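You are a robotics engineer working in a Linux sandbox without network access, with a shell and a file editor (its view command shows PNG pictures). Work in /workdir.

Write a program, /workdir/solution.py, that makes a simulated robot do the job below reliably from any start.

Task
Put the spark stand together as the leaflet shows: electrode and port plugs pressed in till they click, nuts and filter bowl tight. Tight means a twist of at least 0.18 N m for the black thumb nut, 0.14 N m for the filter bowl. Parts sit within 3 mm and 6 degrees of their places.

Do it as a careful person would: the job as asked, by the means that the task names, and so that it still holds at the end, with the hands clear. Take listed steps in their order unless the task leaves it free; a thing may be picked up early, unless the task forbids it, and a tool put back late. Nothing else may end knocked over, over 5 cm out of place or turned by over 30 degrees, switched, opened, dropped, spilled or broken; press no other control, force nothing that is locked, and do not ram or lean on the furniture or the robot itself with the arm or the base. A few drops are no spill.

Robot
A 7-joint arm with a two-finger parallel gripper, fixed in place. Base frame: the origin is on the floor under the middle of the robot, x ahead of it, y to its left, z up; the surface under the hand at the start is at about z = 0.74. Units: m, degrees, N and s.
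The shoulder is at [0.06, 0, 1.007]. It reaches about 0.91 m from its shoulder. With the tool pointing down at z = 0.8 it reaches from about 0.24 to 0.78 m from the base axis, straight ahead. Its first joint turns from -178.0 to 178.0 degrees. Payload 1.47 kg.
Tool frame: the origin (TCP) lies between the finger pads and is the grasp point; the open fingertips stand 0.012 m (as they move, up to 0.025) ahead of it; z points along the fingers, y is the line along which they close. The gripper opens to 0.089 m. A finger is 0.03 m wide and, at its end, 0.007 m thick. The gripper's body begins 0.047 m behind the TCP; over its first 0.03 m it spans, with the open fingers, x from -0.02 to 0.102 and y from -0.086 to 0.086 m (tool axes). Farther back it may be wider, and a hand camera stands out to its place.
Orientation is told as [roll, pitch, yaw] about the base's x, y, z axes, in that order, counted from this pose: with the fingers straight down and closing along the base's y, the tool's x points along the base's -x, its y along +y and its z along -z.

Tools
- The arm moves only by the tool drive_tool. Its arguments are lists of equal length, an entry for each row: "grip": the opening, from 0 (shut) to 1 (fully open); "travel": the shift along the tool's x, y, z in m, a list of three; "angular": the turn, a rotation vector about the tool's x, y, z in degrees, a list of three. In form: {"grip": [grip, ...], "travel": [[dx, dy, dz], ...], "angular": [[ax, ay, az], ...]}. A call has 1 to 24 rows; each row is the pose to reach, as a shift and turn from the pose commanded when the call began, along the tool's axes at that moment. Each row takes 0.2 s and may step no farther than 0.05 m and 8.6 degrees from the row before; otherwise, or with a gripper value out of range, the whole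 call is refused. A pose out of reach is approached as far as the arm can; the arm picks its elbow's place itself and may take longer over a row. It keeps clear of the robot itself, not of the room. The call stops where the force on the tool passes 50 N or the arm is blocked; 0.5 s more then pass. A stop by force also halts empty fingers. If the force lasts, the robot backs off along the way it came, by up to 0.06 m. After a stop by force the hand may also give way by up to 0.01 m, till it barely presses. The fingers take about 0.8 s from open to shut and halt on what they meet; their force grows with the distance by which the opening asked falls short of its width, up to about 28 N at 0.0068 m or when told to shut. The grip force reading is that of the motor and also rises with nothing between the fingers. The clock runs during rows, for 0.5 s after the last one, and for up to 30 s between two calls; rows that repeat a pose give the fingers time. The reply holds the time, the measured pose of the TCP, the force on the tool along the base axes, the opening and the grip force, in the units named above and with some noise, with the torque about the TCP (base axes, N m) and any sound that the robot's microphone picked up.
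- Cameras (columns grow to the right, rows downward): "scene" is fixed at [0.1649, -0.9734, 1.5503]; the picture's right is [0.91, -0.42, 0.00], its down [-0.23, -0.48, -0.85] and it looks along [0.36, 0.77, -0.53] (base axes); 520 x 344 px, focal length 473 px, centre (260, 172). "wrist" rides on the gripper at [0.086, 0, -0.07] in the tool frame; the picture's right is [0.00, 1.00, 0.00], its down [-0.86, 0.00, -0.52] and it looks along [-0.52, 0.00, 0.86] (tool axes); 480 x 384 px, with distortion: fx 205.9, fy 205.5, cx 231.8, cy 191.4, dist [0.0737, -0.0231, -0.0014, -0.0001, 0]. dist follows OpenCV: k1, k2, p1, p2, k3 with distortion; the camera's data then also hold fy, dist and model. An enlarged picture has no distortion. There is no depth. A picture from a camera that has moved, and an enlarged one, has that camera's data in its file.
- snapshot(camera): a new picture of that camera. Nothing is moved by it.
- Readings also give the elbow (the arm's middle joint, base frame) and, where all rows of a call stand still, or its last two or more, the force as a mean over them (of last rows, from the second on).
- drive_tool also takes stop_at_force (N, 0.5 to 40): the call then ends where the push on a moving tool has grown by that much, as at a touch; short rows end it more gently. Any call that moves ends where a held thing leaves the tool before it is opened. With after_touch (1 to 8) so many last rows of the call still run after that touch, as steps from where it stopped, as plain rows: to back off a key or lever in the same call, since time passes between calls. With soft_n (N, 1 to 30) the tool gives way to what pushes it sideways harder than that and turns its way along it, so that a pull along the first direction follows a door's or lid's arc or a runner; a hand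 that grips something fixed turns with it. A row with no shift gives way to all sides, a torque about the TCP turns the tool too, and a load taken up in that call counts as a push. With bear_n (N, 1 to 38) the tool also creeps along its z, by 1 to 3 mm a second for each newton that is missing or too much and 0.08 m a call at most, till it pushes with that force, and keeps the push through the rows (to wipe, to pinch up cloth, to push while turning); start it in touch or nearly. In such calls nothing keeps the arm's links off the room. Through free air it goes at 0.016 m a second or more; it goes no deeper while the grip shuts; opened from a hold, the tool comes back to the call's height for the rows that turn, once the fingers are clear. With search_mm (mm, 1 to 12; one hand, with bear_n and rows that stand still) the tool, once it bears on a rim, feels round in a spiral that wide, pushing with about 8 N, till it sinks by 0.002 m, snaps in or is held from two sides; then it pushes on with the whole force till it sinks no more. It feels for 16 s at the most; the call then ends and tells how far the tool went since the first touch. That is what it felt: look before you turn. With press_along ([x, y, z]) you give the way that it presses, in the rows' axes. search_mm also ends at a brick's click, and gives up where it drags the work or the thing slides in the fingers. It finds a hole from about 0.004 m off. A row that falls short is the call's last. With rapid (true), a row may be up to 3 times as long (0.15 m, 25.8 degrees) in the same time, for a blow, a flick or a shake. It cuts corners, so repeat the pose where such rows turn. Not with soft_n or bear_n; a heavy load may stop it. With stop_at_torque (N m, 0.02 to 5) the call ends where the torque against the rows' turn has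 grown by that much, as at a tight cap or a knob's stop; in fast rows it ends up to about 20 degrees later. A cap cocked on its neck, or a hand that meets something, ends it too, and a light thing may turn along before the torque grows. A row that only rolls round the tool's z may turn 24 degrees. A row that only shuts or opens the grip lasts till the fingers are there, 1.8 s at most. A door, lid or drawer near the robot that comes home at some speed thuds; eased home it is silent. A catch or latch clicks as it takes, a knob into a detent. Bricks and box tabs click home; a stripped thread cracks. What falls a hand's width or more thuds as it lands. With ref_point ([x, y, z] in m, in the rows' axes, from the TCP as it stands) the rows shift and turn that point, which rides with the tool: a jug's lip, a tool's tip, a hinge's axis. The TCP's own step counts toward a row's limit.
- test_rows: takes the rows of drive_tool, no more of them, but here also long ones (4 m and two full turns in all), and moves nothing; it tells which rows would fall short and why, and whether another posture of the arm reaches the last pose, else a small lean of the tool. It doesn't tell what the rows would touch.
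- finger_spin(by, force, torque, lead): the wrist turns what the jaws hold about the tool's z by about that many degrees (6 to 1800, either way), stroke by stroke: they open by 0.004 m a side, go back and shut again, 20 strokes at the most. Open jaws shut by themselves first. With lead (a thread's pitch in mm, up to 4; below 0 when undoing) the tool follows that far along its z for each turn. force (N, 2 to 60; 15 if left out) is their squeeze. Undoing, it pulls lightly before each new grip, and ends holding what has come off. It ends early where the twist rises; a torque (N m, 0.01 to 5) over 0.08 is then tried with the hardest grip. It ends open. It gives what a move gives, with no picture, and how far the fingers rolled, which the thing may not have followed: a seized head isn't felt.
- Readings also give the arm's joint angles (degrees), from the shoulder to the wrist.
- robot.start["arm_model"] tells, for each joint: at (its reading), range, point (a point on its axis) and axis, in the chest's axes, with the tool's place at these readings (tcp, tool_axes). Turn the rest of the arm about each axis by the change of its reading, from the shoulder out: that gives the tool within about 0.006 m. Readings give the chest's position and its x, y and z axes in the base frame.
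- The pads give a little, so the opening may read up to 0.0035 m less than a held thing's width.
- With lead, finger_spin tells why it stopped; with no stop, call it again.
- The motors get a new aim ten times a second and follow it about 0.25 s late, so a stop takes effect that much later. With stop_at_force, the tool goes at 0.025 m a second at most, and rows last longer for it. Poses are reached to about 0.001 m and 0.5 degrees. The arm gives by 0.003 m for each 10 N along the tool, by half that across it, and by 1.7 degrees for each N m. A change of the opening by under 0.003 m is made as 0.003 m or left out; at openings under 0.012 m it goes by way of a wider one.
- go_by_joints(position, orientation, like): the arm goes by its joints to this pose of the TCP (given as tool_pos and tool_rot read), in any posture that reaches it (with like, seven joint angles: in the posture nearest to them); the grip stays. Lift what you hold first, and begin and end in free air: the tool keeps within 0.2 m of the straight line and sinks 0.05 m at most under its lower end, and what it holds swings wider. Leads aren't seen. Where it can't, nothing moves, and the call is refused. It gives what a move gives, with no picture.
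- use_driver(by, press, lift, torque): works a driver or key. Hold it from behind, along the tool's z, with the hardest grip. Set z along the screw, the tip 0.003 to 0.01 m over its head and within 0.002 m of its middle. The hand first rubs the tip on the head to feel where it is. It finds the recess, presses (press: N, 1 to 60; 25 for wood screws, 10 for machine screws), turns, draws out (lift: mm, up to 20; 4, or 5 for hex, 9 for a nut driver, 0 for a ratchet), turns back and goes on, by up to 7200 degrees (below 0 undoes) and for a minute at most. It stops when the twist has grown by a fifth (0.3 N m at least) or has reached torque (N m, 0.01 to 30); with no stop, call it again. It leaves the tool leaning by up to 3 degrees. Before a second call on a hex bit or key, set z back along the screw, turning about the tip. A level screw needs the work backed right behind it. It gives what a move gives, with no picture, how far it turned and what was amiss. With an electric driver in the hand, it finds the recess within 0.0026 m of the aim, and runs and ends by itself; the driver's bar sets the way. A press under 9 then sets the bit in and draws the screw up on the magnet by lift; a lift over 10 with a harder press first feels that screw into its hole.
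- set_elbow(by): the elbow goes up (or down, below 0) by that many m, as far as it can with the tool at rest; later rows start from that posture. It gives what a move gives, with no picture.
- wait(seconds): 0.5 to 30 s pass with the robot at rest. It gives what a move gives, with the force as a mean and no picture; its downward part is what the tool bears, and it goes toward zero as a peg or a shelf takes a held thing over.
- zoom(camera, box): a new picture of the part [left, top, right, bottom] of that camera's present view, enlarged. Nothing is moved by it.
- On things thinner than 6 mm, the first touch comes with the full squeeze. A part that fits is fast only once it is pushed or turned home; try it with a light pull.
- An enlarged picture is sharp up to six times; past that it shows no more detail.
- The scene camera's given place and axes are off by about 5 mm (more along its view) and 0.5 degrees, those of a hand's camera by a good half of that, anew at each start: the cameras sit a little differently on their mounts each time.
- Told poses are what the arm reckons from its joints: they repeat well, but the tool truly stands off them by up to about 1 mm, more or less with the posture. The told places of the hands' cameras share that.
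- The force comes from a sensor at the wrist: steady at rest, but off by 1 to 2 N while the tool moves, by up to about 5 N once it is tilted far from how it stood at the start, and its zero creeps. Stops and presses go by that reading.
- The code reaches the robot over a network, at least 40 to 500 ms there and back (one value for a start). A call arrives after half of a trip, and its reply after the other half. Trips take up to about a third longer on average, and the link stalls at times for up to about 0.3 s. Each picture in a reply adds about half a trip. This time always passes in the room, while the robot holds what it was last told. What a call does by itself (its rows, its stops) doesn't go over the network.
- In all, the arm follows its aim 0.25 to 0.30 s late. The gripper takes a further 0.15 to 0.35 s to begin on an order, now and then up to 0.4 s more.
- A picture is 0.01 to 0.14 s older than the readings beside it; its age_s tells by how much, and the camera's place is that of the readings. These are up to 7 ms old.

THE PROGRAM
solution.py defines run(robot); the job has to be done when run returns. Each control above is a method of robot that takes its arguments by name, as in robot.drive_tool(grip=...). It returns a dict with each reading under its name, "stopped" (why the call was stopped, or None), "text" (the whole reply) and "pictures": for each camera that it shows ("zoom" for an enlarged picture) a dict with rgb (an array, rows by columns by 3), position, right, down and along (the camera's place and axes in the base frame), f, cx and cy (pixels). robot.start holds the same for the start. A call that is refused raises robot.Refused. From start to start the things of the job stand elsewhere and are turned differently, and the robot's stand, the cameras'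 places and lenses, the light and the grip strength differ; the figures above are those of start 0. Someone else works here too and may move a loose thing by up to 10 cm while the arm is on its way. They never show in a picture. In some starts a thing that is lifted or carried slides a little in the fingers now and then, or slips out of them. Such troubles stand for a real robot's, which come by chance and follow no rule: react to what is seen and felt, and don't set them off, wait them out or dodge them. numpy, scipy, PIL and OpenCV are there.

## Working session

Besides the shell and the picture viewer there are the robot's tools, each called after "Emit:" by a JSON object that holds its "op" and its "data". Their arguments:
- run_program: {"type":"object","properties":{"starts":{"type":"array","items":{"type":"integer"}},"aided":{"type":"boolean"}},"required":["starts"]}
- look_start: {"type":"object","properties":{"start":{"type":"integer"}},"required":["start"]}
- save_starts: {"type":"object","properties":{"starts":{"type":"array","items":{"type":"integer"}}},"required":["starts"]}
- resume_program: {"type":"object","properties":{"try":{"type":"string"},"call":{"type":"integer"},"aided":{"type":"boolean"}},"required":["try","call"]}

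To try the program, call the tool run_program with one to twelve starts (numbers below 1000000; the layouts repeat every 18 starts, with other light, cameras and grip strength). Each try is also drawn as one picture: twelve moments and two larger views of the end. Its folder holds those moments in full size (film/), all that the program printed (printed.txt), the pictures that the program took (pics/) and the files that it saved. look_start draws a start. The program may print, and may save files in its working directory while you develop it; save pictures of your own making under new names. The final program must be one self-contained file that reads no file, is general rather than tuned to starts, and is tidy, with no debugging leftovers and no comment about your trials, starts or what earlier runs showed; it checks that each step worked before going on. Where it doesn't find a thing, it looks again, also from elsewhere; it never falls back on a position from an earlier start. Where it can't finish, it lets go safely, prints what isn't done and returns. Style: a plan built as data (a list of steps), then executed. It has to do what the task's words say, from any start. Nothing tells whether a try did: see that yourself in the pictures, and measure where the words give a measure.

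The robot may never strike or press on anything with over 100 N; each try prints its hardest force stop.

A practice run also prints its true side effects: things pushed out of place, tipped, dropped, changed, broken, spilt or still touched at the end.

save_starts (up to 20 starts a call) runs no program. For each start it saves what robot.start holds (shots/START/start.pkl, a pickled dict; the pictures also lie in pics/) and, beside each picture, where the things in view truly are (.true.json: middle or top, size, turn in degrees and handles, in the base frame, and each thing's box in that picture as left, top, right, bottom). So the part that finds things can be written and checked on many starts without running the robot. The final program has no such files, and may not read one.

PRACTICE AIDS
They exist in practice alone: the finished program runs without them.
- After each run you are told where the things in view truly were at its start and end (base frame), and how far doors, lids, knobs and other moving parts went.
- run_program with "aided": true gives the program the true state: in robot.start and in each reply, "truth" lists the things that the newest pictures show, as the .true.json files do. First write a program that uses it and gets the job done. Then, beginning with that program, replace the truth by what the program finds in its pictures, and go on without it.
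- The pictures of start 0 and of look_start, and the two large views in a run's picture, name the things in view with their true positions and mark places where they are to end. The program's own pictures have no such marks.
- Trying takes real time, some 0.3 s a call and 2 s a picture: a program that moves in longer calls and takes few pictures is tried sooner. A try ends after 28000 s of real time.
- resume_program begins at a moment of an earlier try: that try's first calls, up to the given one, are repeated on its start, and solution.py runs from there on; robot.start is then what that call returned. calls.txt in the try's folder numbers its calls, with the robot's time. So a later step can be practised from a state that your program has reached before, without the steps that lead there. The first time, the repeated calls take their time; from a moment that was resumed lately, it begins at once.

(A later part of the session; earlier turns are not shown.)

```bash
cd /workdir; ls; wc -l src/*.py dev/*.py; cat b.sh; cat src/00_head.py src/10_geom.py src/20_things.py
```

```text
__pycache__
b.sh
dev
pics
runs
shots
show.py
solution.py
src
start0
    12 src/00_head.py
   188 src/10_geom.py
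   113 src/20_things.py
   235 src/30_views.py
   259 src/40_finding.py
   270 src/50_arm.py
   231 src/60_bench.py
   114 src/70_grasps.py
   124 src/80_work.py
   244 src/90_plan.py
    17 dev/base.py
    50 dev/collect.py
    50 dev/colours.py
    27 dev/ld.py
    32 dev/log.py
    33 dev/mbase.py
    20 dev/mbase2.py
    70 dev/measure.py
    16 dev/mont.py
    31 dev/mparts.py
    19 dev/t1.py
    19 dev/t2.py
    21 dev/t3.py
     3 dev/t4.py
    34 dev/t5.py
    28 dev/t6.py
    35 dev/tri.py
    21 dev/x1.py
    16 dev/x2.py
  2332 total
cd /workdir; cat src/*.py dev/log.py dev/$1.py > solution.py; python3 -m py_compile solution.py
"""Puts the spark stand together as its leaflet shows."""

import functools
import itertools
import math
from dataclasses import dataclass, field

import cv2
import numpy as np
from scipy.ndimage import maximum_filter1d
from scipy.spatial.transform import Rotation

# ---------------------------------------------------------------------------
# Geometry. All lengths are mm, all angles degrees; poses are 4 x 4 matrices.
# ---------------------------------------------------------------------------

X, Y, Z = np.eye(3)
TOOL_DOWN = np.diag([-1.0, 1.0, -1.0])


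def unit(v):
    v = np.asarray(v, float)
    return v / np.maximum(np.linalg.norm(v, axis=-1, keepdims=True), 1e-12)


def norm(v):
    return float(np.linalg.norm(v))


def turn(vector):
    """Rotation matrix of a rotation vector."""
    return cv2.Rodrigues(np.radians(np.asarray(vector, float)))[0]


def turn_of(matrix):
    """Rotation vector of a rotation matrix."""
    return Rotation.from_matrix(matrix[:3, :3]).as_rotvec(degrees=True)


def pose(at=(0, 0, 0), axes=None):
    result = np.eye(4)
    result[:3, 3] = at
    if axes is not None:
        result[:3, :3] = axes
    return result


def inverse(p):
    return pose(-p[:3, :3].T @ p[:3, 3], p[:3, :3].T)


def carry(p, points):
    return np.asarray(points, float) @ p[:3, :3].T + p[:3, 3]


def shifted(p, by):
    return pose(p[:3, 3] + by, p[:3, :3])


def nudged(p, step):
    """The pose shifted by step[:3] and turned about its own origin by step[3:6]."""
    return pose(p[:3, 3] + step[:3], turn(step[3:6]) @ p[:3, :3])


def heading(degrees):
    return np.array([math.cos(math.radians(degrees)), math.sin(math.radians(degrees)), 0.0])


def bearing(v):
    return math.degrees(math.atan2(v[1], v[0]))


def wrapped(degrees, period=360.0):
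    return (degrees + period / 2) % period - period / 2


def angle_between(a, b):
    return math.degrees(math.acos(np.clip(unit(a) @ unit(b), -1, 1)))


def swing(a, b):
    """The smallest rotation that takes direction a to direction b."""
    axis = np.cross(a, b)
    if norm(axis) < 1e-9:
        axis = np.cross(a, X if abs(unit(a)[0]) < 0.9 else Y)
    return turn(unit(axis) * angle_between(a, b))


def hand_axes(yaw, lean=0.0):
    """Tool axes: fingers down, the camera behind them as seen along yaw; lean lifts the camera."""
    return turn(Z * yaw) @ turn(Y * lean) @ TOOL_DOWN


class Lathe:
    """A turned solid, given by its outline of (radius, height) from bottom to top."""

    def __init__(self, outline, at=(0, 0, 0)):
        self.radii, self.heights = np.array(outline, float).T
        self.at = np.array(at, float)

    def holds(self, points, margin):
        p = points - self.at
        height = p[..., 2]
        radius = np.interp(height, self.heights, self.radii) - margin
        return ((p[..., 0] ** 2 + p[..., 1] ** 2 < radius ** 2)
                & (height > self.heights[0] + margin) & (height < self.heights[-1] - margin))

    def edges(self, eye, spacing):
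        """Points and tangents along the rims and along the outline as seen from the eye."""
        eye = eye - self.at
        rings = list(zip(self.radii, self.heights))
        points, tangents = [], []
        for r, h in rings:
            a = np.linspace(0, 2 * np.pi, max(8, int(6.28 * r / spacing)), endpoint=False)
            points.append(np.c_[r * np.cos(a), r * np.sin(a), np.full(len(a), h)])
            tangents.append(np.c_[-np.sin(a), np.cos(a), np.zeros(len(a))])
        for (r0, h0), (r1, h1) in zip(rings, rings[1:]):
            if h1 - h0 < 2.0:
                continue
            cosine = (r0 + (r1 - r0) * (eye[2] - h0) / (h1 - h0)) / max(norm(eye[:2]), 1e-6)
            if abs(cosine) < 0.95:
                for side in (-1, 1):
                    out = heading(bearing(eye) + side * math.degrees(math.acos(cosine)))
                    line = segment(r0 * out + h0 * Z, r1 * out + h1 * Z, spacing)
                    points.append(line[0])
                    tangents.append(line[1])
        return np.vstack(points) + self.at, np.vstack(tangents)

    def pieces(self):
        """Point sets whose convex hulls together make up the solid."""
        around = np.array([heading(a) for a in range(0, 360, 15)])
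        rings = [self.at + r * around + h * Z for r, h in zip(self.radii, self.heights)]
        return [np.vstack(rings[i:i + 2]) for i in np.flatnonzero(np.diff(self.heights) > 0)]


class Box:
    """A block between two opposite corners; a flat one is a printed label."""

    def __init__(self, low, high):
        self.low, self.high = np.array(low, float), np.array(high, float)

    def holds(self, points, margin):
        return ((points > self.low + margin) & (points < self.high - margin)).all(-1)

    def pieces(self):
        return [np.array(list(itertools.product(*zip(self.low, self.high))))]

    def edges(self, eye, spacing):
        corners = self.pieces()[0]
        flat = self.low[2] == self.high[2]
        lines = [segment(corners[i], corners[i + step], spacing)
                 for i in range(8) for step in (1, 2, 4)
                 if not i & step and not (flat and (step == 1 or i & 1))]
        return np.vstack([line[0] for line in lines]), np.vstack([line[1] for line in lines])

    def skin(self, spacing):
        ticks = [np.linspace(a, b, int((b - a) / spacing) + 2) for a, b in zip(self.low, self.high)]
        grid = np.stack(np.meshgrid(*ticks), -1).reshape(-1, 3)
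        return grid[~self.holds(grid, 1e-6)]


def block(x, y, length, width, bottom, top):
    return Box((x - length / 2, y - width / 2, bottom), (x + length / 2, y + width / 2, top))


def rod(radius, bottom, top, x=0.0, y=0.0):
    return Lathe([(radius, bottom), (radius, top)], (x, y, 0))


def segment(start, end, spacing):
    count = max(1, int(norm(end - start) / spacing))
    share = (np.arange(count)[:, None] + 0.5) / count
    return start + share * (end - start), np.tile(unit(end - start), (count, 1))


class Shape:
    """Solids less holes; the first solid bears the colour. Plain solids have no edges to look for."""

    def __init__(self, solids, holes=(), plain=()):
        self.solids, self.holes, self.plain = list(solids), list(holes), list(plain)
        self.pieces = [piece for s in self.solids + self.plain for piece in s.pieces()]
        self.painted = self.solids[0].pieces()
        self.points = np.vstack(self.pieces)
        self.middle = (self.points.min(0) + self.points.max(0)) / 2
        self.reach = float(np.linalg.norm(self.points - self.middle, axis=1).max())

    def holds(self, points, margin=0.0):
        inside = np.any([s.holds(points, margin) for s in self.solids + self.plain], 0)
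        for hole in self.holes:
            inside &= ~hole.holds(points, -abs(margin))
        return inside

    def edges(self, eye, spacing):
        """The edge points that the eye sees, with their tangents."""
        found = [s.edges(eye, spacing) for s in self.solids + self.holes]
        points, tangents = np.vstack([f[0] for f in found]), np.vstack([f[1] for f in found])
        steps = np.r_[0.0, 0.5, 1.0, 1.5, np.arange(2.0, min(2 * self.reach, 120.0), 2.0)]
        rays = points[:, None] + unit(eye - points)[:, None] * steps[:, None]
        seen = ~self.holds(rays, 0.12).any(1)
        return points[seen], tangents[seen]
# ---------------------------------------------------------------------------
# What the things look like. Each has its origin under its middle, z up.
# ---------------------------------------------------------------------------

TABLE_HEIGHT = 740.0
BORE, STUDS, SLOT, FILTER_HEAD = (-52, 12), ((-92, 12), (-12, 12)), (30, 22), (88, 24)
PORT_IN, PORT_OUT = (32, -40), (92, -40)

BASE = Shape(
    [block(*BORE, 107.6, 57.6, 16, 40), block(*SLOT, 17.7, 41.5, 16, 36.1),
     Lathe([(23.7, 16), (23.7, 23.9), (15.2, 23.9), (15.2, 31.3), (4.45, 31.3), (4.45, 41.7), (3.5, 43.2)],
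           (*FILTER_HEAD, 0)),
     *[Lathe([(4.35, 40), (4.35, 68.4), (2.9, 68.4), (2.9, 94.4), (2.3, 95.3)], (*at, 0)) for at in STUDS],
     *[rod(9, 16, 28.2, *at) for at in (PORT_IN, PORT_OUT)],
     *[block(at[0], -58, 40.1, 9.15, 16.4, 16.4) for at in (PORT_IN, PORT_OUT)],
     block(-52, -43, 100.3, 12.4, 16.4, 16.4)],
    holes=[rod(15.2, 22.3, 40, *BORE), block(*SLOT, 8.6, 32.5, 16, 36.1),
           *[Lathe([(4.1, 16), (4.1, 27.3), (5.0, 28.2)], (*at, 0)) for at in (PORT_IN, PORT_OUT)]],
    plain=[block(0, 0, 250, 140, 0, 16)])

BOARD_THICKNESS = 10.0
BOARD = block(0, 0, 190, 230, 0, BOARD_THICKNESS)
CHAMBER_BOARD = Shape([BOARD, Lathe([(16, 10), (16, 14), (11, 14), (11, 28)], (50, -75, 0))],
                      holes=[rod(6.3, 14, 28, 50, -75)],
                      plain=[rod(18, 10, 20, 45, -5), block(0, 72, 80, 30, 10, 20)])
ARGON_BOARD = Shape([BOARD, rod(12, 10, 22, 12, -75), rod(12, 10, 22, 67, -75)],
                    holes=[rod(4.7, 10, 22, 12, -75), rod(4.7, 10, 22, 67, -75)],
                    plain=[block(43, 0, 6, 24, 10, 20), block(57, 0, 6, 24, 10, 20)])

SHEET_SIZE, SHEET_SLOPE = (420.0, 297.0), 63.0
LEAFLET = Shape([Box((-210, y, 0), (210, y + 9, (y + 9) * math.tan(math.radians(SHEET_SLOPE))))
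                 for y in range(0, 135, 9)] + [Box((-210, 135, 0), (210, 195, 10))])


@dataclass(frozen=True, eq=False)
class Kind:
    """A kind of loose part."""

    name: str
    shape: Shape
    colour: str
    widths: tuple           # across its x and y where it is gripped; one value if it is round
    waist: tuple            # the heights between which it can be gripped
    tip: float              # where the fingertips best end when it is taken from above
    either_end: bool = False

    @property
    def round(self):
        return len(self.widths) == 1

    @property
    def height(self):
        return float(self.shape.points[:, 2].max())


def bore(radius, height, flare, depth):
    return Lathe([(radius + flare, 0), (radius, depth), (radius, height - depth), (radius + flare, height)])


PLUG_SHAPE = Shape([Lathe([(3, 0), (4, 1), (4, 10), (9, 10), (9, 27), (8, 28)])])
INSULATOR = Kind("ceramic insulator",
                 Shape([Lathe([(13.9, 0), (15, 1.6), (15, 32.4), (13.9, 34)])], [bore(6.2, 34, 1.0, 1.8)]),
                 "white", (30,), (2, 32), 20, either_end=True)
ELECTRODE = Kind("brass electrode",
                 Shape([rod(5.9, 0, 45), Lathe([(3, 45), (3, 47.6), (0.75, 51)])]),
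                 "brass", (12,), (2, 45), 35)
SEAL = Kind("sealing ring", Shape([rod(25, 0, 5)], [bore(15.5, 5, 0.85, 0.9)]),
            "black", (50,), (0, 5), 1.3, either_end=True)
CHAMBER_RING = Kind("copper chamber ring", Shape([rod(20.9, 0, 24)], [bore(15.4, 24, 1.0, 1.0)]),
                    "copper", (42,), (0, 24), 6, either_end=True)
PLATE = Kind("sample table plate",
             Shape([block(0, 0, 105.8, 51.8, 0, 8)], [rod(6.7, 0, 8), rod(3.4, 0, 8, -40), rod(3.4, 0, 8, 40)]),
             "white", (106, 52), (0, 8), -3, either_end=True)
NUT = Kind("black thumb nut",
           Shape([Lathe([(8.5, 0), (8.5, 5), (13.6, 5.5), (13.6, 14.2), (13, 15)])], [rod(3.3, 0, 15)]),
           "black", (27.5,), (5, 15), 3)
SLIDE = Kind("window slide", Shape([block(0, 0, 7.9, 31.9, 0, 42)]), "yellow", (8, 32), (0, 42), 24)
CARTRIDGE = Kind("filter cartridge", Shape([rod(11.9, 0, 36)], [rod(4.7, 0, 36)]),
                 "white", (23.5,), (0, 36), 14, either_end=True)
BOWL = Kind("filter bowl", Shape([Lathe([(21, 0), (21, 49), (17, 53)])], [rod(17, 0, 48)]),
            "green", (42,), (0, 49), 27)
BLUE_PLUG = Kind("blue port plug", PLUG_SHAPE, "blue", (18,), (10, 28), 12)
RED_PLUG = Kind("red port plug", PLUG_SHAPE, "red", (18,), (10, 28), 12)

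FULL_OPENING = 88.9
PAD_WIDTH, PAD_LENGTH = 30.0, 37.0
CAMERA_ON_TOOL = pose((86, 0, -70), np.array([[0, -0.8556, -0.5176], [1, 0, 0], [0, -0.5176, 0.8556]]))


def fingertip(opening):
    """How far the fingertips stand ahead of the TCP: their links swing forward as they close."""
    return math.sqrt(55.0 ** 2 - (opening / 2 - 9) ** 2) - 30.0


def finger_boxes(opening):
    tip, inner = fingertip(opening), opening / 2
    spans = [(16, 7, tip - 40, tip), (12, 13, tip - 45, tip - 12), (13, 22, tip - 50, tip - 31),
             (13, 33, tip - 65, tip - 45), (13, 42, tip - 80, tip - 54)]
    return [Box((-half, min(side * inner, side * (inner + thick)), back),
                (half, max(side * inner, side * (inner + thick)), front))
            for half, thick, back, front in spans for side in (-1, 1)]


HAND_BODY = [Box((-24, -52, -85), (24, 52, -47)), Box((-40, -55, -150), (40, 55, -85)),
             Box((-60, -22, -140), (-36, 22, -82))]
CAMERA_BODY = [Box((70, -15, -100), (103, 15, -61)), Box((30, -6, -135), (85, 6, -90))]


@functools.lru_cache(maxsize=None)
def hand_skin(opening):
    """Points spread over the hand at a (whole) opening."""
    return np.vstack([box.skin(4.0 if i < 4 else 7.0) for i, box in enumerate(finger_boxes(opening))]
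                     + [box.skin(9.0) for box in HAND_BODY + CAMERA_BODY])
```

```bash
cd /workdir; cat src/50_arm.py src/60_bench.py
```

```text
# ---------------------------------------------------------------------------
# The arm and the room it moves in.
# ---------------------------------------------------------------------------

class Setback(Exception):
    """Something did not go as meant; the step is looked at and tried afresh."""


class Relief:
    """Height map of the table and of what stands on it."""

    CELL, BORDER = 1.5, 90.0

    def __init__(self, things, table):
        pieces = [carry(place, piece) for shape, place in things for piece in shape.pieces]
        spread = np.vstack(pieces or [np.zeros((1, 3))])[:, :2]
        self.origin = spread.min(0) - self.BORDER
        columns, rows = ((spread.max(0) + self.BORDER - self.origin) / self.CELL).astype(int)
        heights = np.full((rows, columns), table, np.float32)
        for piece in sorted(pieces, key=lambda p: p[:, 2].max()):
            cells = np.rint((piece[:, :2] - self.origin) / self.CELL).astype(np.int32)
            cv2.fillConvexPoly(heights, cv2.convexHull(cells), float(piece[:, 2].max()))
        self.grown = {0: heights}

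    def height(self, points, margin=0):
        """The height of the highest thing within the margin of each point."""
        if margin not in self.grown:
            size = 2 * round(margin / self.CELL) + 1
            form = cv2.MORPH_ELLIPSE if margin < 20 else cv2.MORPH_RECT
            self.grown[margin] = cv2.dilate(self.grown[0], cv2.getStructuringElement(form, (size, size)))
        heights = self.grown[margin]
        cells = np.rint((points[..., :2] - self.origin) / self.CELL).astype(int)
        return heights[cells[..., 1].clip(0, heights.shape[0] - 1), cells[..., 0].clip(0, heights.shape[1] - 1)]

    def hides(self, points, eye):
        """Which of the points the map hides from the eye."""
        rays = points[:, None] + unit(eye - points)[:, None] * np.arange(2.0, 90.0, 2.5)[:, None]
        return (rays[..., 2] < self.height(rays) - 0.5).any(1)

    def headroom(self, tools, points, margin):
        """For each tool pose, by how much points that ride on the tool stay over the map."""
        result = []
        for tool in tools:
            placed = carry(tool, points)
            result.append((placed[:, 2] - self.height(placed, margin)).min())
        return np.array(result)

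    def elbow_room(self, tool, points):
        """How far points on the tool stay from things beside them (coarsely); 0 if they touch."""
        placed, room = carry(tool, points), 0
        for margin in (1.5, 3, 6, 10):
            if (placed[:, 2] - self.height(placed, margin)).min() < 0.9:
                break
            room = margin
        return room


class Kinematics:
    """The arm's joints, for telling which poses it takes with ease."""

    LOW = np.array([-165.0, -100, -165, 40, -160, -85, -162])
    HIGH = np.array([165.0, 100, 165, 170, 160, 160, 162])

    def __init__(self, start):
        model = start["arm_model"]
        chest = pose(np.multiply(start["chest position"], 1000), np.transpose(start["chest axes"]))
        self.readings = np.array(model["at"])
        self.pivots = carry(chest, np.multiply(model["point"], 1000))
        self.axes = unit(model["axis"]) @ chest[:3, :3].T
        self.tool = chest @ pose(np.multiply(model["tcp"], 1000), squared_up(np.transpose(model["tool_axes"])))
        self.shoulder = self.pivots[0]

    def forward(self, joints):
        """Tool poses, joint pivots and joint axes for many sets of joint angles."""
        count = len(joints)
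        rotation, offset = np.tile(np.eye(3), (count, 1, 1)), np.zeros((count, 3))
        pivots, axes = np.zeros((2, count, 7, 3))
        for j in range(7):
            axes[:, j] = rotation @ self.axes[j]
            pivots[:, j] = rotation @ self.pivots[j] + offset
            step = Rotation.from_rotvec(axes[:, j] * (joints[:, j, None] - self.readings[j]), degrees=True)
            rotation = step.as_matrix() @ rotation
            offset = step.apply(offset - pivots[:, j]) + pivots[:, j]
        tools = np.tile(np.eye(4), (count, 1, 1))
        tools[:, :3, :3] = rotation @ self.tool[:3, :3]
        tools[:, :3, 3] = rotation @ self.tool[:3, 3] + offset
        return tools, pivots, axes

    def solve(self, goals):
        """Elbow-up joint angles for each goal, the pivots, and the degrees left to the nearest limit."""
        goals = np.asarray(goals)
        joints = np.tile([0.0, 25, 0, 90, 0, 65, 0], (len(goals), 1))
        wrists = goals[:, :3, 3] - 200 * goals[:, :3, 2] - self.shoulder
        joints[:, 0] = np.degrees(np.arctan2(wrists[:, 1], wrists[:, 0]))
        joints[:, 6] = wrapped(180 + joints[:, 0] - [yaw_and_tilt(goal)[0] for goal in goals])
        free = [0, 1, 3, 4, 5, 6]
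        for _ in range(25):
            tools, pivots, axes = self.forward(joints)
            twist = Rotation.from_matrix(goals[:, :3, :3] @ tools[:, :3, :3].transpose(0, 2, 1)).as_rotvec()
            error = np.c_[goals[:, :3, 3] - tools[:, :3, 3], 300 * twist]
            miss = np.linalg.norm(error, axis=1)
            if miss.max() < 0.5:
                break
            slope = np.concatenate([np.cross(axes, tools[:, None, :3, 3] - pivots), 300 * axes], 2)[:, free]
            damped = slope @ slope.transpose(0, 2, 1) + np.eye(6) * (100 + 30 * miss)[:, None, None]
            joints[:, free] += np.degrees(np.linalg.solve(damped, slope @ error[..., None])[..., 0]).clip(-25, 25)
            joints[:, 3] = np.maximum(joints[:, 3], 28)
        joints[:, 6] = wrapped(joints[:, 6])
        slack = np.minimum(joints - self.LOW, self.HIGH - joints)
        slack[miss > 2] = -99
        return joints, pivots, slack


def squared_up(matrix):
    u, _, v = np.linalg.svd(matrix)
    return u @ v


def yaw_and_tilt(tool):
    """Splits the tool's attitude into a yaw and a tilt (a rotation vector in the yawed frame)."""
    attitude = tool[:3, :3] @ TOOL_DOWN
    tilt = swing(Z, attitude[:, 2])
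    yaw = bearing((tilt.T @ attitude)[:, 0])
    return yaw, turn(-yaw * Z) @ turn_of(tilt)


def between(start, goal, share):
    rotation = turn(turn_of(start[:3, :3].T @ goal[:3, :3]) * share)
    return pose(start[:3, 3] + share * (goal[:3, 3] - start[:3, 3]), start[:3, :3] @ rotation)


def straight(start, goal, step=40.0):
    count = max(norm(goal[:3, 3] - start[:3, 3]) / step, norm(turn_of(inverse(start) @ goal)) / 7.5)
    count = max(1, math.ceil(count))
    return [between(start, goal, (i + 1) / count) for i in range(count)]


class Arm:
    """The robot's controls, in terms of poses."""

    def __init__(self, robot):
        self.robot = robot
        self.kinematics = Kinematics(robot.start)
        self.heard = ""
        self.take(robot.start)
        self.aim, self.checks = self.tool, 3
        self.grip = self.opening

    def take(self, reply):
        attitude = Rotation.from_euler("xyz", reply["tool_rot"], degrees=True).as_matrix()
        self.tool = pose(np.multiply(reply["tool_pos"], 1000), attitude @ TOOL_DOWN)
        self.joints = np.array(reply["joint angles"])
        self.opening = reply["opening"] * 1000
        self.force = np.array(reply.get("mean force", reply["wrist_force"]))
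        self.heard += str(reply.get("heard") or "")
        return reply

    def follow(self, path, **options):
        """Drives through closely spaced poses; tells why it stopped early, if it did."""
        for first in range(0, len(path), 24):
            rows = [inverse(self.aim) @ goal for goal in path[first:first + 24]]
            reply = self.take(self.robot.drive_tool(
                grip=[min(self.grip / FULL_OPENING, 1.0)] * len(rows),
                travel=[(row[:3, 3] / 1000).tolist() for row in rows],
                angular=[turn_of(row).tolist() for row in rows], **options))
            last = path[first + len(rows) - 1]
            self.aim = pose(last[:3, 3], squared_up(last[:3, :3]))
            astray = norm(self.aim[:3, 3] - self.tool[:3, 3]) > 15 or norm(turn_of(inverse(self.aim) @ self.tool)) > 4
            if reply["stopped"] or astray or "bear_n" in options or "soft_n" in options:
                self.lose_aim()
            if reply["stopped"] or astray:
                return reply["stopped"] or "out of reach"
        return None

    def line(self, goal, step=40.0, **options):
        return self.follow(straight(self.aim, goal, step), **options)

    def glide(self, goal):
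        """Goes straight to the goal and stays till the arm has come to rest."""
        return self.follow(straight(self.aim, goal) + [goal] * 2)

    def bear(self, force, rows=8, **options):
        """Pushes straight down with a force."""
        down = self.aim[:3, :3].T @ -Z
        return self.follow([self.aim] * rows, bear_n=force, press_along=down.tolist(), **options)

        self.grip = opening
        return self.follow([self.aim] * 2)

    def lose_aim(self):
        """The robot has changed its commanded pose by itself; the measured one stands in for it."""
        self.aim, self.checks = self.tool, 0

    def check_aim(self):
        """In free air the tool is where it was told to be, so its reading improves the aim."""
        self.checks += 1
        self.aim = between(self.aim, self.tool, max(1 / self.checks, 0.25))

    def line_up(self, goal, point=None):
        """Goes to the goal as nearly as the motors' whole millimetres allow.

        Given a point ahead of the tool, a slight tilt takes up what it is still off sideways.
        """
        reference = np.zeros(3) if point is None else point
        stop = self.glide(goal)
        for _ in range(3):
            miss = carry(goal, reference) - carry(self.tool, reference)
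            if stop or abs(miss).max() < 0.7:
                break
            stop = self.glide(shifted(self.aim, np.where(abs(miss) > 0.6, np.rint(miss), 0)))
        miss = (carry(goal, reference) - carry(self.tool, reference)) * (1, 1, 0)
        if point is not None and not stop and norm(miss) > 0.25:
            lever = self.tool[:3, :3] @ point
            tilt = np.degrees(np.cross(lever, miss) / (lever @ lever)).clip(-1, 1) * (1, 1, 0)
            stop = self.glide(nudged(self.aim, np.r_[0, 0, 0, tilt]))
        return stop

    def ease(self, tools, relief):
        """For each tool pose, its joint angles and how many degrees it is from being awkward."""
        joints, pivots, slack = self.kinematics.solve(tools)
        wrist = np.stack([pivots[:, 5], pivots[:, 6], (pivots[:, 3] + 3 * pivots[:, 5]) / 4], 1)
        low = (wrist[..., 2] - relief.height(wrist, 55)).min(1) < 70
        return joints, np.where(low, -99, slack.min(1))

    def routes(self, goal):
        """Level ways to the goal, as lists of poses: the direct one, then one nearer to the robot."""
        (yaw, tilt), (end_yaw, end_tilt) = yaw_and_tilt(self.aim), yaw_and_tilt(goal)
        start, end = self.aim[:3, 3], goal[:3, 3]
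        joints = self.kinematics.solve([goal])[0][0]
        sweep = wrapped(bearing(end - self.kinematics.shoulder) - bearing(start - self.kinematics.shoulder))
        expected = yaw + sweep - (joints[6] - self.joints[6])
        end_yaw = expected + wrapped(end_yaw - expected)
        first, last = np.r_[start, yaw, tilt], np.r_[end, end_yaw, end_tilt]
        level = np.r_[1, 1, 1, 1, 0, 0, 0]

        def drawn_in(stop):
            out = np.r_[stop[:2], 0.0]
            return np.r_[stop[:3] - unit(out) * (norm(out) - np.clip(norm(out), 420, 560)), stop[3:]] * level

        wide_swing = abs(end_yaw - yaw) > 60 and max(norm(tilt), norm(end_tilt)) > 30
        for stops in ([first, first * level, last * level, last] if wide_swing else [first, last],
                      [first, drawn_in(first), drawn_in(last), last]):
            route = [self.aim]
            for a, b in zip(stops, stops[1:]):
                count = math.ceil(max(norm((b - a)[:3]) / 35, norm((b - a)[3:]) / 7.5, 1))
                route += [pose(s[:3], turn(Z * s[3]) @ turn(s[4:]) @ TOOL_DOWN)
                          for s in np.linspace(a, b, count + 1)[1:]]
            yield route

    def travel(self, goal, relief, load=()):
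        """Goes up just clear of everything on the way, across, and down to the goal."""
        body = np.vstack([hand_skin(round(self.opening)), *load])
        for route in self.routes(goal):
            heights = np.array([p[2, 3] for p in route])
            needed = heights - relief.headroom(route, body, 18) + 14
            rising, falling = np.maximum.accumulate(needed), np.maximum.accumulate(needed[::-1])[::-1]
            heights = np.maximum(heights, maximum_filter1d(np.minimum(rising, falling), 7, mode="nearest"))
            route = [shifted(p, Z * (height - p[2, 3])) for p, height in zip(route, heights)]
            if self.kinematics.solve(route)[2][:, :6].min() > -8:
                break
        path, here = [], self.aim
        for there in route + [goal]:
            if not np.allclose(here, there, atol=1e-3):
                path += straight(here, there)
            here = there
        stop = self.follow(path + [goal] * 2)
        if stop:
            raise Setback(f"the arm was stopped on its way: {stop}")
        self.check_aim()

# ---------------------------------------------------------------------------
# Looking round, and keeping track of what is where.
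# ---------------------------------------------------------------------------

class Eye:
    """The hand's camera."""

    def __init__(self, arm):
        self.arm = arm
        self.lens = arm.robot.start["pictures"]["wrist"]
        self.bracket = inverse(arm.tool) @ told_pose(self.lens)
        self.mount, self.cast = np.eye(4), None

    def picture(self, point=None, span=None):
        """The whole view, or an enlarged one that is span wide at the point."""
        height, width = self.lens["rgb"].shape[:2]
        box = np.array([0.0, 0.0, width, height])
        if point is not None:
            seen = carry(inverse(self.arm.tool @ self.bracket @ self.mount), point)
            centre = seen[:2] / seen[2] * self.lens["f"] + (self.lens["cx"], self.lens["cy"])
            size = box[2:] * np.clip(self.lens["f"] * span / seen[2] / width, 1 / 6, 1)
            corner = np.clip(centre - size / 2, 0, box[2:] - size)
            box = np.r_[corner, corner + size]
        picture = self.arm.robot.zoom(camera="wrist", box=box.tolist())["pictures"]["zoom"]
        if self.cast is None:
            self.cast = colour_cast(picture["rgb"])
        return View(picture, told_pose(picture) @ inverse(self.bracket), self.arm.opening, self.mount, self.cast)

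    def stations(self, point, distance, relief):
        """Tool poses from which the point is in plain view, with their joint angles and a cost for each."""
        tools, costs = [], []
        for yaw, lean, (across, up), stretch in itertools.product(
                range(0, 360, 30), (-15, 5, 30), ((0, -6), (-24, -14), (24, -14)), (1.0, 1.6)):
            attitude = hand_axes(bearing(point) + yaw, lean)
            ray = unit([math.tan(math.radians(across)), math.tan(math.radians(up)), 1])
            tools.append(pose(point - attitude @ carry(CAMERA_ON_TOOL, ray * distance * stretch), attitude))
            costs.append(60 * (stretch - 1) + 0.2 * abs(across) + 0.2 * abs(lean - 5))
        tools, costs = np.array(tools), np.array(costs)
        joints, ease = self.arm.ease(tools, relief)
        usable = ease > 4
        usable[usable] = relief.headroom(tools[usable], hand_skin(89), 18) > 20
        costs = costs + [40 * relief.hides(point[None] + 6 * Z, (tool @ CAMERA_ON_TOOL)[:3, 3])[0] for tool in tools]
        return tools[usable], joints[usable], costs[usable]

    def look(self, point, span, distance, relief, count, unlike=()):
        """Pictures of a point from well separated directions, the first of them from above."""
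        tools, joints, costs = self.stations(point, distance, relief)
        if not len(tools):
            raise Setback("a spot cannot be looked at")
        directions = unit((tools @ CAMERA_ON_TOOL)[:, :3, 3] - point)
        slants, views = np.degrees(np.arccos(directions[:, 2])), []
        for _ in range(count):
            earlier = [unit(view.eye - point) for view in [*unlike, *views]]
            if earlier:
                apart = np.degrees(np.arccos((directions @ np.transpose(earlier)).max(1).clip(-1, 1)))
                dislike = 3 * np.maximum(45 - apart, 0) + 2 * np.maximum(slants - 45, 0)
            else:
                dislike = 2 * np.maximum(slants - 10, 0)
            effort = 0.15 * abs(joints - self.arm.joints).max(1)
            self.arm.travel(tools[(costs + dislike + effort).argmin()], relief)
            views.append(self.picture(point, span))
        return views


class Bench:
    """What is known of the table and of the things on it."""

    def __init__(self, eye, wanted):
        self.eye, self.arm = eye, eye.arm
        self.wanted = list(wanted)      # the kinds of the parts that are still to be fitted
        self.base = None
        self.boards, self.leaflet = [], []
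        self.loose, self.fitted = [], []
        self.mistaken = []
        self.overview = None

    def assembly(self):
        return [(part.kind.shape, self.base @ part.place) for part in self.fitted]

    def fixed(self):
        return [(BASE, self.base)] + self.boards + self.leaflet + self.assembly()

    def relief(self, without=None):
        loose = [(part.kind.shape, part.place) for part in self.loose if part is not without]
        return Relief(self.fixed() + loose, self.table)

    @property
    def table(self):
        return self.base[2, 3]

    def rise_to_overview(self, direction):
        tall = Relief([], TABLE_HEIGHT + 160)
        self.arm.travel(pose(heading(direction) * 470 + Z * (TABLE_HEIGHT + 390), hand_axes(direction + 180, 28)), tall)
        self.overview = self.eye.picture()

    def find_fixed_things(self):
        """Finds the base, the boards and the leaflet from high above."""
        ahead = bearing(self.arm.tool[:3, 3] if self.base is None else self.base[:3, 3])
        for aside in (0, 40, -40, 80, -80, 20, -20):
            self.rise_to_overview(ahead + aside)
            base = find_base(self.overview, cover=Relief(self.assembly(), TABLE_HEIGHT))
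            if base is not None:
                break
        else:
            raise Setback("the base is not to be seen")
        if abs(wrapped(bearing(base[:3, 3]) - ahead - aside)) > 8:
            self.rise_to_overview(bearing(base[:3, 3]))
        self.base = base if self.base is None else pose(np.r_[base[:2, 3], self.table], base[:3, :3])
        self.boards = find_boards(self.overview, self.eye.picture)
        leaflet = find_leaflet(self.overview)
        if leaflet is None:
            leaflet = pose(base[:3, 3] + 140 * heading(bearing(base[:3, 3])), turn(Z * (bearing(base[:3, 3]) - 90)))
        self.leaflet = [(LEAFLET, leaflet)]

    def calibrate(self):
        """Looks at the base from all round, to learn just how the camera sits and where the base is."""
        middle, relief, views = self.base[:3, 3] + 30 * Z, self.relief(), []
        for yaw, lean, distance in ((180, 20, 250), (-100, -10, 230), (-35, 15, 210), (35, 0, 260), (100, 5, 210)):
            attitude = hand_axes(bearing(middle) + yaw, lean)
            tools = [pose(middle - attitude @ carry(CAMERA_ON_TOOL, unit((0, -0.14, 1)) * (distance + more)), attitude)
                     for more in (0, 40, 80)]
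            usable = (self.arm.ease(tools, relief)[1] > 0) & (relief.headroom(tools, hand_skin(89), 18) > 35)
            if usable.any():
                self.arm.travel(tools[usable.argmax()], relief)
                views.append(self.eye.picture(middle, 290))
        mount, base, support = calibrate(views, self.base)
        if len(views) < 3 or support < 0.45:
            raise Setback("the base does not look as it should")
        self.eye.mount, self.base = mount, base
        self.overview.remount(mount)

    def plausible(self, part):
        """Whether a part could be there: not inside anything, and not in mid-air."""
        core = carry(part.place, part.kind.shape.middle + 0.6 * (part.kind.shape.points - part.kind.shape.middle))
        buried = np.any([shape.holds(carry(inverse(place), core)) for shape, place in self.fixed()], 0)
        mistaken = any(kind is part.kind and norm(spot - part.middle) < 10 for kind, spot in self.mistaken)
        foot = carry(part.place, part.kind.shape.points)[:, 2].min() - self.table
        return np.mean(buried) < 0.4 and -8 < foot < 100 and not mistaken

    def sightings(self, kind, views):
        """All that could be a part of this kind in a pair of views."""
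        floor, cover = Relief(self.boards, self.table), Relief(self.fixed(), self.table)
        backdrop = Relief(self.leaflet, self.table)
        for first, view in enumerate(views):
            for pixel in blobs(kind, view, 7):
                if not backdrop.hides(view.ground(pixel, self.table + 12)[None], view.eye)[0]:
                    starts = guesses(kind, views[first:] + views[:first], pixel, floor)
                    part = best_fit([start for start in starts if self.plausible(start)][:3], views, cover)
                    if part and part.merit > 0.45 and self.plausible(part):
                        yield part

    def survey(self, spots, span=430):
        """Looks round the spots for loose parts; what is known of other places is kept."""
        for spot in spots:
            spot = np.r_[spot[:2], self.table + 20]
            views = self.eye.look(spot, span, 330, self.relief(), 2)
            found = [part for part in self.loose
                     if not all(view.shows(view.project(part.middle), 40) for view in views)]
            for kind in dict.fromkeys(self.wanted):
                found += self.sightings(kind, views)
            self.loose = []
            for part in sorted(found, key=lambda part: -part.merit):
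                apart = all(norm(part.middle - other.middle) > 0.4 * (min(part.kind.widths) + min(other.kind.widths))
                            for other in self.loose)
                if apart and len(self.known(part.kind)) < self.wanted.count(part.kind):
                    self.loose.append(part)

    def known(self, kind):
        return [part for part in self.loose if part.kind is kind]

    def examine(self, part):
        """Looks closely at a part; gives it as it now stands, or None if it is not there."""
        kind, relief = part.kind, self.relief()
        floor, cover = Relief(self.boards, self.table), self.relief(without=part)
        span, views = 2 * kind.shape.reach + 60, []
        for count, enough in ((2, 0.72), (1, 0.62), (1, 0.5)):
            views += self.eye.look(part.middle, span, 170, relief, count, views)
            found = find_near(kind, views, part.middle, kind.shape.reach + 20, floor, cover)
            if found is None or found.merit < 0.35 or found.merit > enough:
                break
        self.loose.remove(part)
        if found is None or found.merit < 0.5 or not self.plausible(found):
            return None
        self.loose.append(found)
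        return found

    def search_spots(self, last_seen):
        """Lists of spots to look round for a missing part, each list farther afield than the one before."""
        base, ahead = self.base[:3, 3], bearing(self.base[:3, 3])
        if last_seen is not None:
            yield [last_seen]
        for _, place in self.boards:
            yield [place[:3, 3]]
        yield [base]
        for aside, out in ((0, 380), (35, 420), (-35, 420), (40, 680), (-40, 680), (15, 740), (-15, 740)):
            yield [heading(ahead + aside) * out]

    def locate(self, kind, last_seen=None):
        """A loose part of this kind, seen from close by just now."""
        searches = self.search_spots(last_seen)
        while True:
            for part in sorted(self.known(kind), key=lambda part: -part.merit):
                found = self.examine(part)
                if found:
                    return found
                self.mistaken.append((kind, part.middle))
                if last_seen is None:
                    last_seen = part.middle
                    searches = self.search_spots(last_seen)
            spots = next(searches, None)
            if spots is None:
                self.mistaken = []
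                raise Setback(f"the {kind.name} is not to be seen")
            self.survey(spots)

    def free_spots(self, near):
        """Spots of bare table to stand a part on, the handiest first."""
        cell = 10.0
        grid = level_grid(heading(bearing(self.base[:3, 3])) * 450, 400, cell, self.table)
        bare = (self.overview.overhead(["table"], grid)[0] > 0.3) & (self.relief().height(grid, 6) < self.table + 2)
        bare = cv2.morphologyEx(np.uint8(bare), cv2.MORPH_CLOSE, np.ones((2, 2)))
        room = cv2.distanceTransform(np.pad(bare, 1), cv2.DIST_L2, 5)[1:-1, 1:-1] * cell
        out = np.linalg.norm(grid[..., :2], axis=-1)
        cost = (0.15 * np.linalg.norm(grid - near, axis=-1) + abs(out - np.clip(out, 390, 520))
                + 3 * np.maximum(100 - room, 0) + 1e4 * (room < 45))
        spots = []
        while len(spots) < 4 and cost.min() < 1e4:
            spots.append(grid[np.unravel_index(cost.argmin(), cost.shape)])
            cost[np.linalg.norm(grid - spots[-1], axis=-1) < 110] = 1e4
        return spots
```

```bash
cd /workdir; cat src/70_grasps.py src/80_work.py
```

```text
# ---------------------------------------------------------------------------
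# Choosing how to take a part so that it can also be set down.
# ---------------------------------------------------------------------------

@dataclass(frozen=True)
class Grasp:
    """A way to hold a part. Slant is the angle between the fingers and the part's axis."""

    held: np.ndarray        # the part's pose in the tool's frame
    width: float
    slant: float
    cost: float


@dataclass(frozen=True)
class Stance:
    """A pose of the hand at a part, with the opening that there is room for."""

    tool: np.ndarray
    opening: float
    cost: float


def grasps(kind, slant):
    """Grasps that close along the part's y, the best first."""
    width, found = kind.widths[-1], []
    attitude = turn(Y * slant) @ TOOL_DOWN
    line = np.linspace(*kind.waist, 41)[:, None] * Z
    if slant == 0:
        tips = [(kind.tip + more) * Z for more in (0, 3, -3, 6, 10)]
    else:
        tips = [height * Z + attitude[:, 2] * beyond for height in np.linspace(*kind.waist, 7)[1:-1]
                for beyond in (0, 3, 6, 10, 15)]
    for rank, tip in enumerate(tips):
        on_pad = (line - tip) @ attitude
        covered = (abs(on_pad[:, 0]) < PAD_WIDTH / 2 - 1) & (on_pad[:, 2] < -0.4) & (on_pad[:, 2] > -PAD_LENGTH)
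        contact = covered.mean() * np.ptp(kind.waist)
        held = inverse(pose(tip - attitude[:, 2] * fingertip(width), attitude))
        if contact >= min(8.0, 0.55 * np.ptp(kind.waist)) and carry(held, kind.shape.points)[:, 2].min() > -36:
            off_centre = abs(line[covered, 2].mean() - np.mean(kind.waist))
            cost = 6 * rank if slant == 0 else 10 + 1.5 * max(20 - contact, 0) + 0.5 * off_centre
            found.append(Grasp(held, width, slant, cost))
    return sorted(found, key=lambda grasp: grasp.cost)


def equivalents(kind, place, step=15):
    """The poses in which a part looks the same as in this one, chosen so that its y is level."""
    places = [place]
    if kind.either_end and place[2, 2] < 0.3:
        places.append(place @ pose(kind.height * Z, turn(Y * 180)))
    result = []
    for place in places:
        spins = (0, 180)
        if kind.round:
            level = bearing(place[2, :2]) if abs(place[2, 2]) < 0.999 else 0.0
            spins = level + (np.arange(0, 360, step) if abs(place[2, 2]) > 0.85 else
                             np.array([0, 180, 15, -15, 165, 195]))
        result += [place @ pose(axes=turn(Z * spin)) for spin in spins]
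    return result


class Reach:
    """Rates poses of the hand at a part that may stand in any of several poses."""

    def __init__(self, arm, places, relief, gaps):
        self.arm, self.places, self.relief, self.gaps = arm, np.array(places), relief, gaps
        self.eased = {}

    def costs(self, grasp):
        """How awkward the arm is for each of the poses; all grasps of one slant are much alike in that."""
        if grasp.slant not in self.eased:
            tools = self.places @ inverse(grasp.held)
            costs = np.full(len(tools), np.inf)
            downward = tools[:, 2, 2] < -0.42
            if downward.any():
                joints, ease = self.arm.ease(tools[downward], self.relief)
                lean = np.degrees(np.arccos(-tools[downward, 2, 2].clip(-1, 1)))
                costs[downward] = np.where(ease > -4, np.maximum(20 - ease, 0) + 0.04 * abs(joints[:, 6])
                                           + 0.1 * lean + 40 * abs(tools[downward, 2, 1]), np.inf)
            self.eased[grasp.slant] = costs
        return self.eased[grasp.slant]

    def best(self, grasp):
        """The best stance for a grasp, or None."""
        costs, best = self.costs(grasp), None
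        for index in np.argsort(costs):
            if costs[index] >= (best.cost if best else np.inf):
                break
            tool = self.places[index] @ inverse(grasp.held)
            if self.relief.elbow_room(tool, hand_skin(round(grasp.width))) == 0:
                continue
            for rank, gap in enumerate(self.gaps):
                opening = min(round(grasp.width + gap), 88)
                room = self.relief.elbow_room(tool, hand_skin(opening))
                cost = costs[index] + 8 * rank + 40 / max(room, 1e-6) - 4
                if room and (best is None or cost < best.cost):
                    best = Stance(tool, opening, cost)
        return best


def plan_move(kind, taking, setting, slants):
    """The best (grasp, stance to take it, stance to set it down) over the slants, or None."""
    best, lowest = None, np.inf
    for slant in slants:
        for grasp in grasps(kind, slant):
            floor = grasp.cost + taking.costs(grasp).min()
            if floor >= lowest or floor + setting.costs(grasp).min() >= lowest:
                break
            take = taking.best(grasp)
            put = take and setting.best(grasp)
            if put and grasp.cost + take.cost + put.cost < lowest:
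                best, lowest = (grasp, take, put), grasp.cost + take.cost + put.cost
    return best

# ---------------------------------------------------------------------------
# Handling the parts.
# ---------------------------------------------------------------------------

TURNING = (0, 20, -20, 35, -35, 45, -45, 52, -52, 58, -58)
LAYING = (90, -90, 70, -70, 110, -110, 125, -125, 135, -135, 145, -145, 55, -55, 35, -35)


class Hand:
    """Takes parts, carries them and sets them down."""

    def __init__(self, bench):
        self.bench, self.arm, self.eye = bench, bench.arm, bench.eye
        self.kind = self.held = self.width = None

    def load(self):
        return [carry(self.held, self.kind.shape.points)] if self.kind else []

    def rise(self, height):
        """Goes straight up by at least this much."""
        level = self.arm.tool[2, 3] + height
        for _ in range(2):
            if self.arm.tool[2, 3] < level - 4:
                self.arm.glide(shifted(self.arm.aim, (level - self.arm.tool[2, 3]) * Z))
                self.arm.check_aim()

    def hover(self, part, stance):
        """Goes to where the open fingers are just over the part."""
        self.arm.grip = stance.opening
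        top = carry(part.place, part.kind.shape.points)[:, 2].max()
        tips = carry(stance.tool, hand_skin(stance.opening))[:, 2].min()
        self.arm.travel(shifted(stance.tool, Z * (top + 14 - tips)), self.bench.relief())

    def descend(self, goal):
        """Lowers the open fingers round a part, ready to stop at a touch."""
        if self.arm.line(goal, step=4, stop_at_force=6) and self.arm.tool[2, 3] > goal[2, 3] + 2:
            raise Setback("the fingers met something on their way down")
        self.arm.line_up(goal)

    def take(self, part, grasp, stance):
        """Goes over the part, checks that it is still there, grips it and lifts it."""
        arm, kind = self.arm, part.kind
        self.hover(part, stance)
        view = self.eye.picture(part.middle, 2 * kind.shape.reach + 40)
        again = refined(part, [view], self.bench.relief(without=part), sway=0.01, rise=0.05, rough=())
        note("recheck", (again.middle - part.middle).round(2), round(again.merit, 2))
        if again.merit < 0.35 or norm(again.middle - part.middle) > 3:
            raise Setback(f"the {kind.name} is not where it was")
        goal = shifted(stance.tool, (again.middle - part.middle) / 2)
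        self.descend(goal)
        arm.set_grip(0)
        if abs(arm.opening + 0.5 - grasp.width) > 3.5:
            arm.set_grip(stance.opening)
            raise Setback(f"the fingers did not close on the {kind.name}")
        self.held = inverse(arm.tool) @ goal @ grasp.held
        self.held[1, 3] = 0
        self.kind, self.width = kind, arm.opening
        self.bench.loose.remove(part)
        self.rise(22)

    def holding(self):
        return self.kind is not None and self.arm.opening > self.width - 3

    def see_held(self):
        """Measures how the part sits between the fingers."""
        if not self.holding():
            raise Setback(f"the {self.kind.name} slipped out")
        shape = self.kind.shape
        view = self.eye.picture(carry(self.arm.tool @ self.held, shape.middle), 2 * shape.reach + 24)
        keep("held", view, kind=self.kind.name, held=self.held)
        centred, back = self.held @ pose(shape.middle), pose(-shape.middle)
        sight = Sight(shape, view, lambda u: (view.tool @ nudged(centred, u) @ back, view.camera),
                      self.bench.relief())
        near = fit([sight], (0.6, 0.2, 0.3, 0.2, 0.2, 0.2), (1.6, 1.1, 0.8, 0.5))
        spread = (4, 0.2, 6, 0.3, 10, 0.3)
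        far = fit([sight], spread, (1.6, 1.1, 0.8, 0.5), start=fit([sight], spread, (7, 5, 3, 2), self.kind.colour))
        note("held", near[:3].round(1), round(sight.support(near), 2), far[[0, 1, 2, 4]].round(1), round(sight.support(far), 2))
        best = far if sight.support(far) > 1.25 * sight.support(near) + 0.08 else near
        self.held = nudged(centred, best) @ back

    def tool_for(self, place, tool):
        """The tool pose, much like the given one, that brings the held part to a pose."""
        now = tool @ self.held
        axes = swing(now[:3, 2], place[:3, 2] * np.sign(now[:3, 2] @ place[:3, 2])) @ now[:3, :3]
        if not self.kind.round:
            axes = turn(Z * wrapped(bearing(place[:3, 1]) - bearing(axes[:, 1]), 180)) @ axes
        middle = self.kind.shape.middle
        return pose(carry(place, middle) - axes @ middle, axes) @ inverse(self.held)

    def let_go(self, opening):
        """Opens the fingers; gives the part as it should now stand."""
        part = Part(self.kind, self.arm.tool @ self.held, 1.0)
        self.bench.loose.append(part)
        self.kind = None
        self.arm.set_grip(opening)
        return part

    def set_down(self, grasp, stance):
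        """Stands or lays the held part on the table."""
        arm = self.arm
        arm.travel(shifted(stance.tool, 18 * Z), self.bench.relief(), self.load())
        self.see_held()
        goal = self.tool_for(stance.tool @ grasp.held, stance.tool)
        arm.line(shifted(goal, 8 * Z))
        arm.line(shifted(goal, -4 * Z), step=1, stop_at_force=3)
        self.let_go(stance.opening)
        self.rise(25)

    def plan_turning(self, part, taking, relief):
        """A move that stands the part up on the bare table, or else lays it down where that is easier."""
        kind, spots = part.kind, self.bench.free_spots(part.middle)
        for spot in spots if kind.shape is not PLUG_SHAPE else ():
            upright = [pose(spot, turn(Z * yaw)) for yaw in range(0, 360, 15)]
            move = plan_move(kind, taking, Reach(self.arm, upright, relief, (18,)), TURNING)
            if move:
                return move
        for spot in spots if kind.height > 10 else ():
            lying = [resting(kind, turn(Z * (bearing(spot) + yaw)) @ turn(Y * tilt), spot, spot[2])
                     for yaw in (90, -90) for tilt in (90, -90)]
            move = plan_move(kind, taking, Reach(self.arm, lying, relief, (18,)), LAYING)
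            if move:
                return move
        raise Setback(f"the fingers cannot get at the {kind.name}")
```

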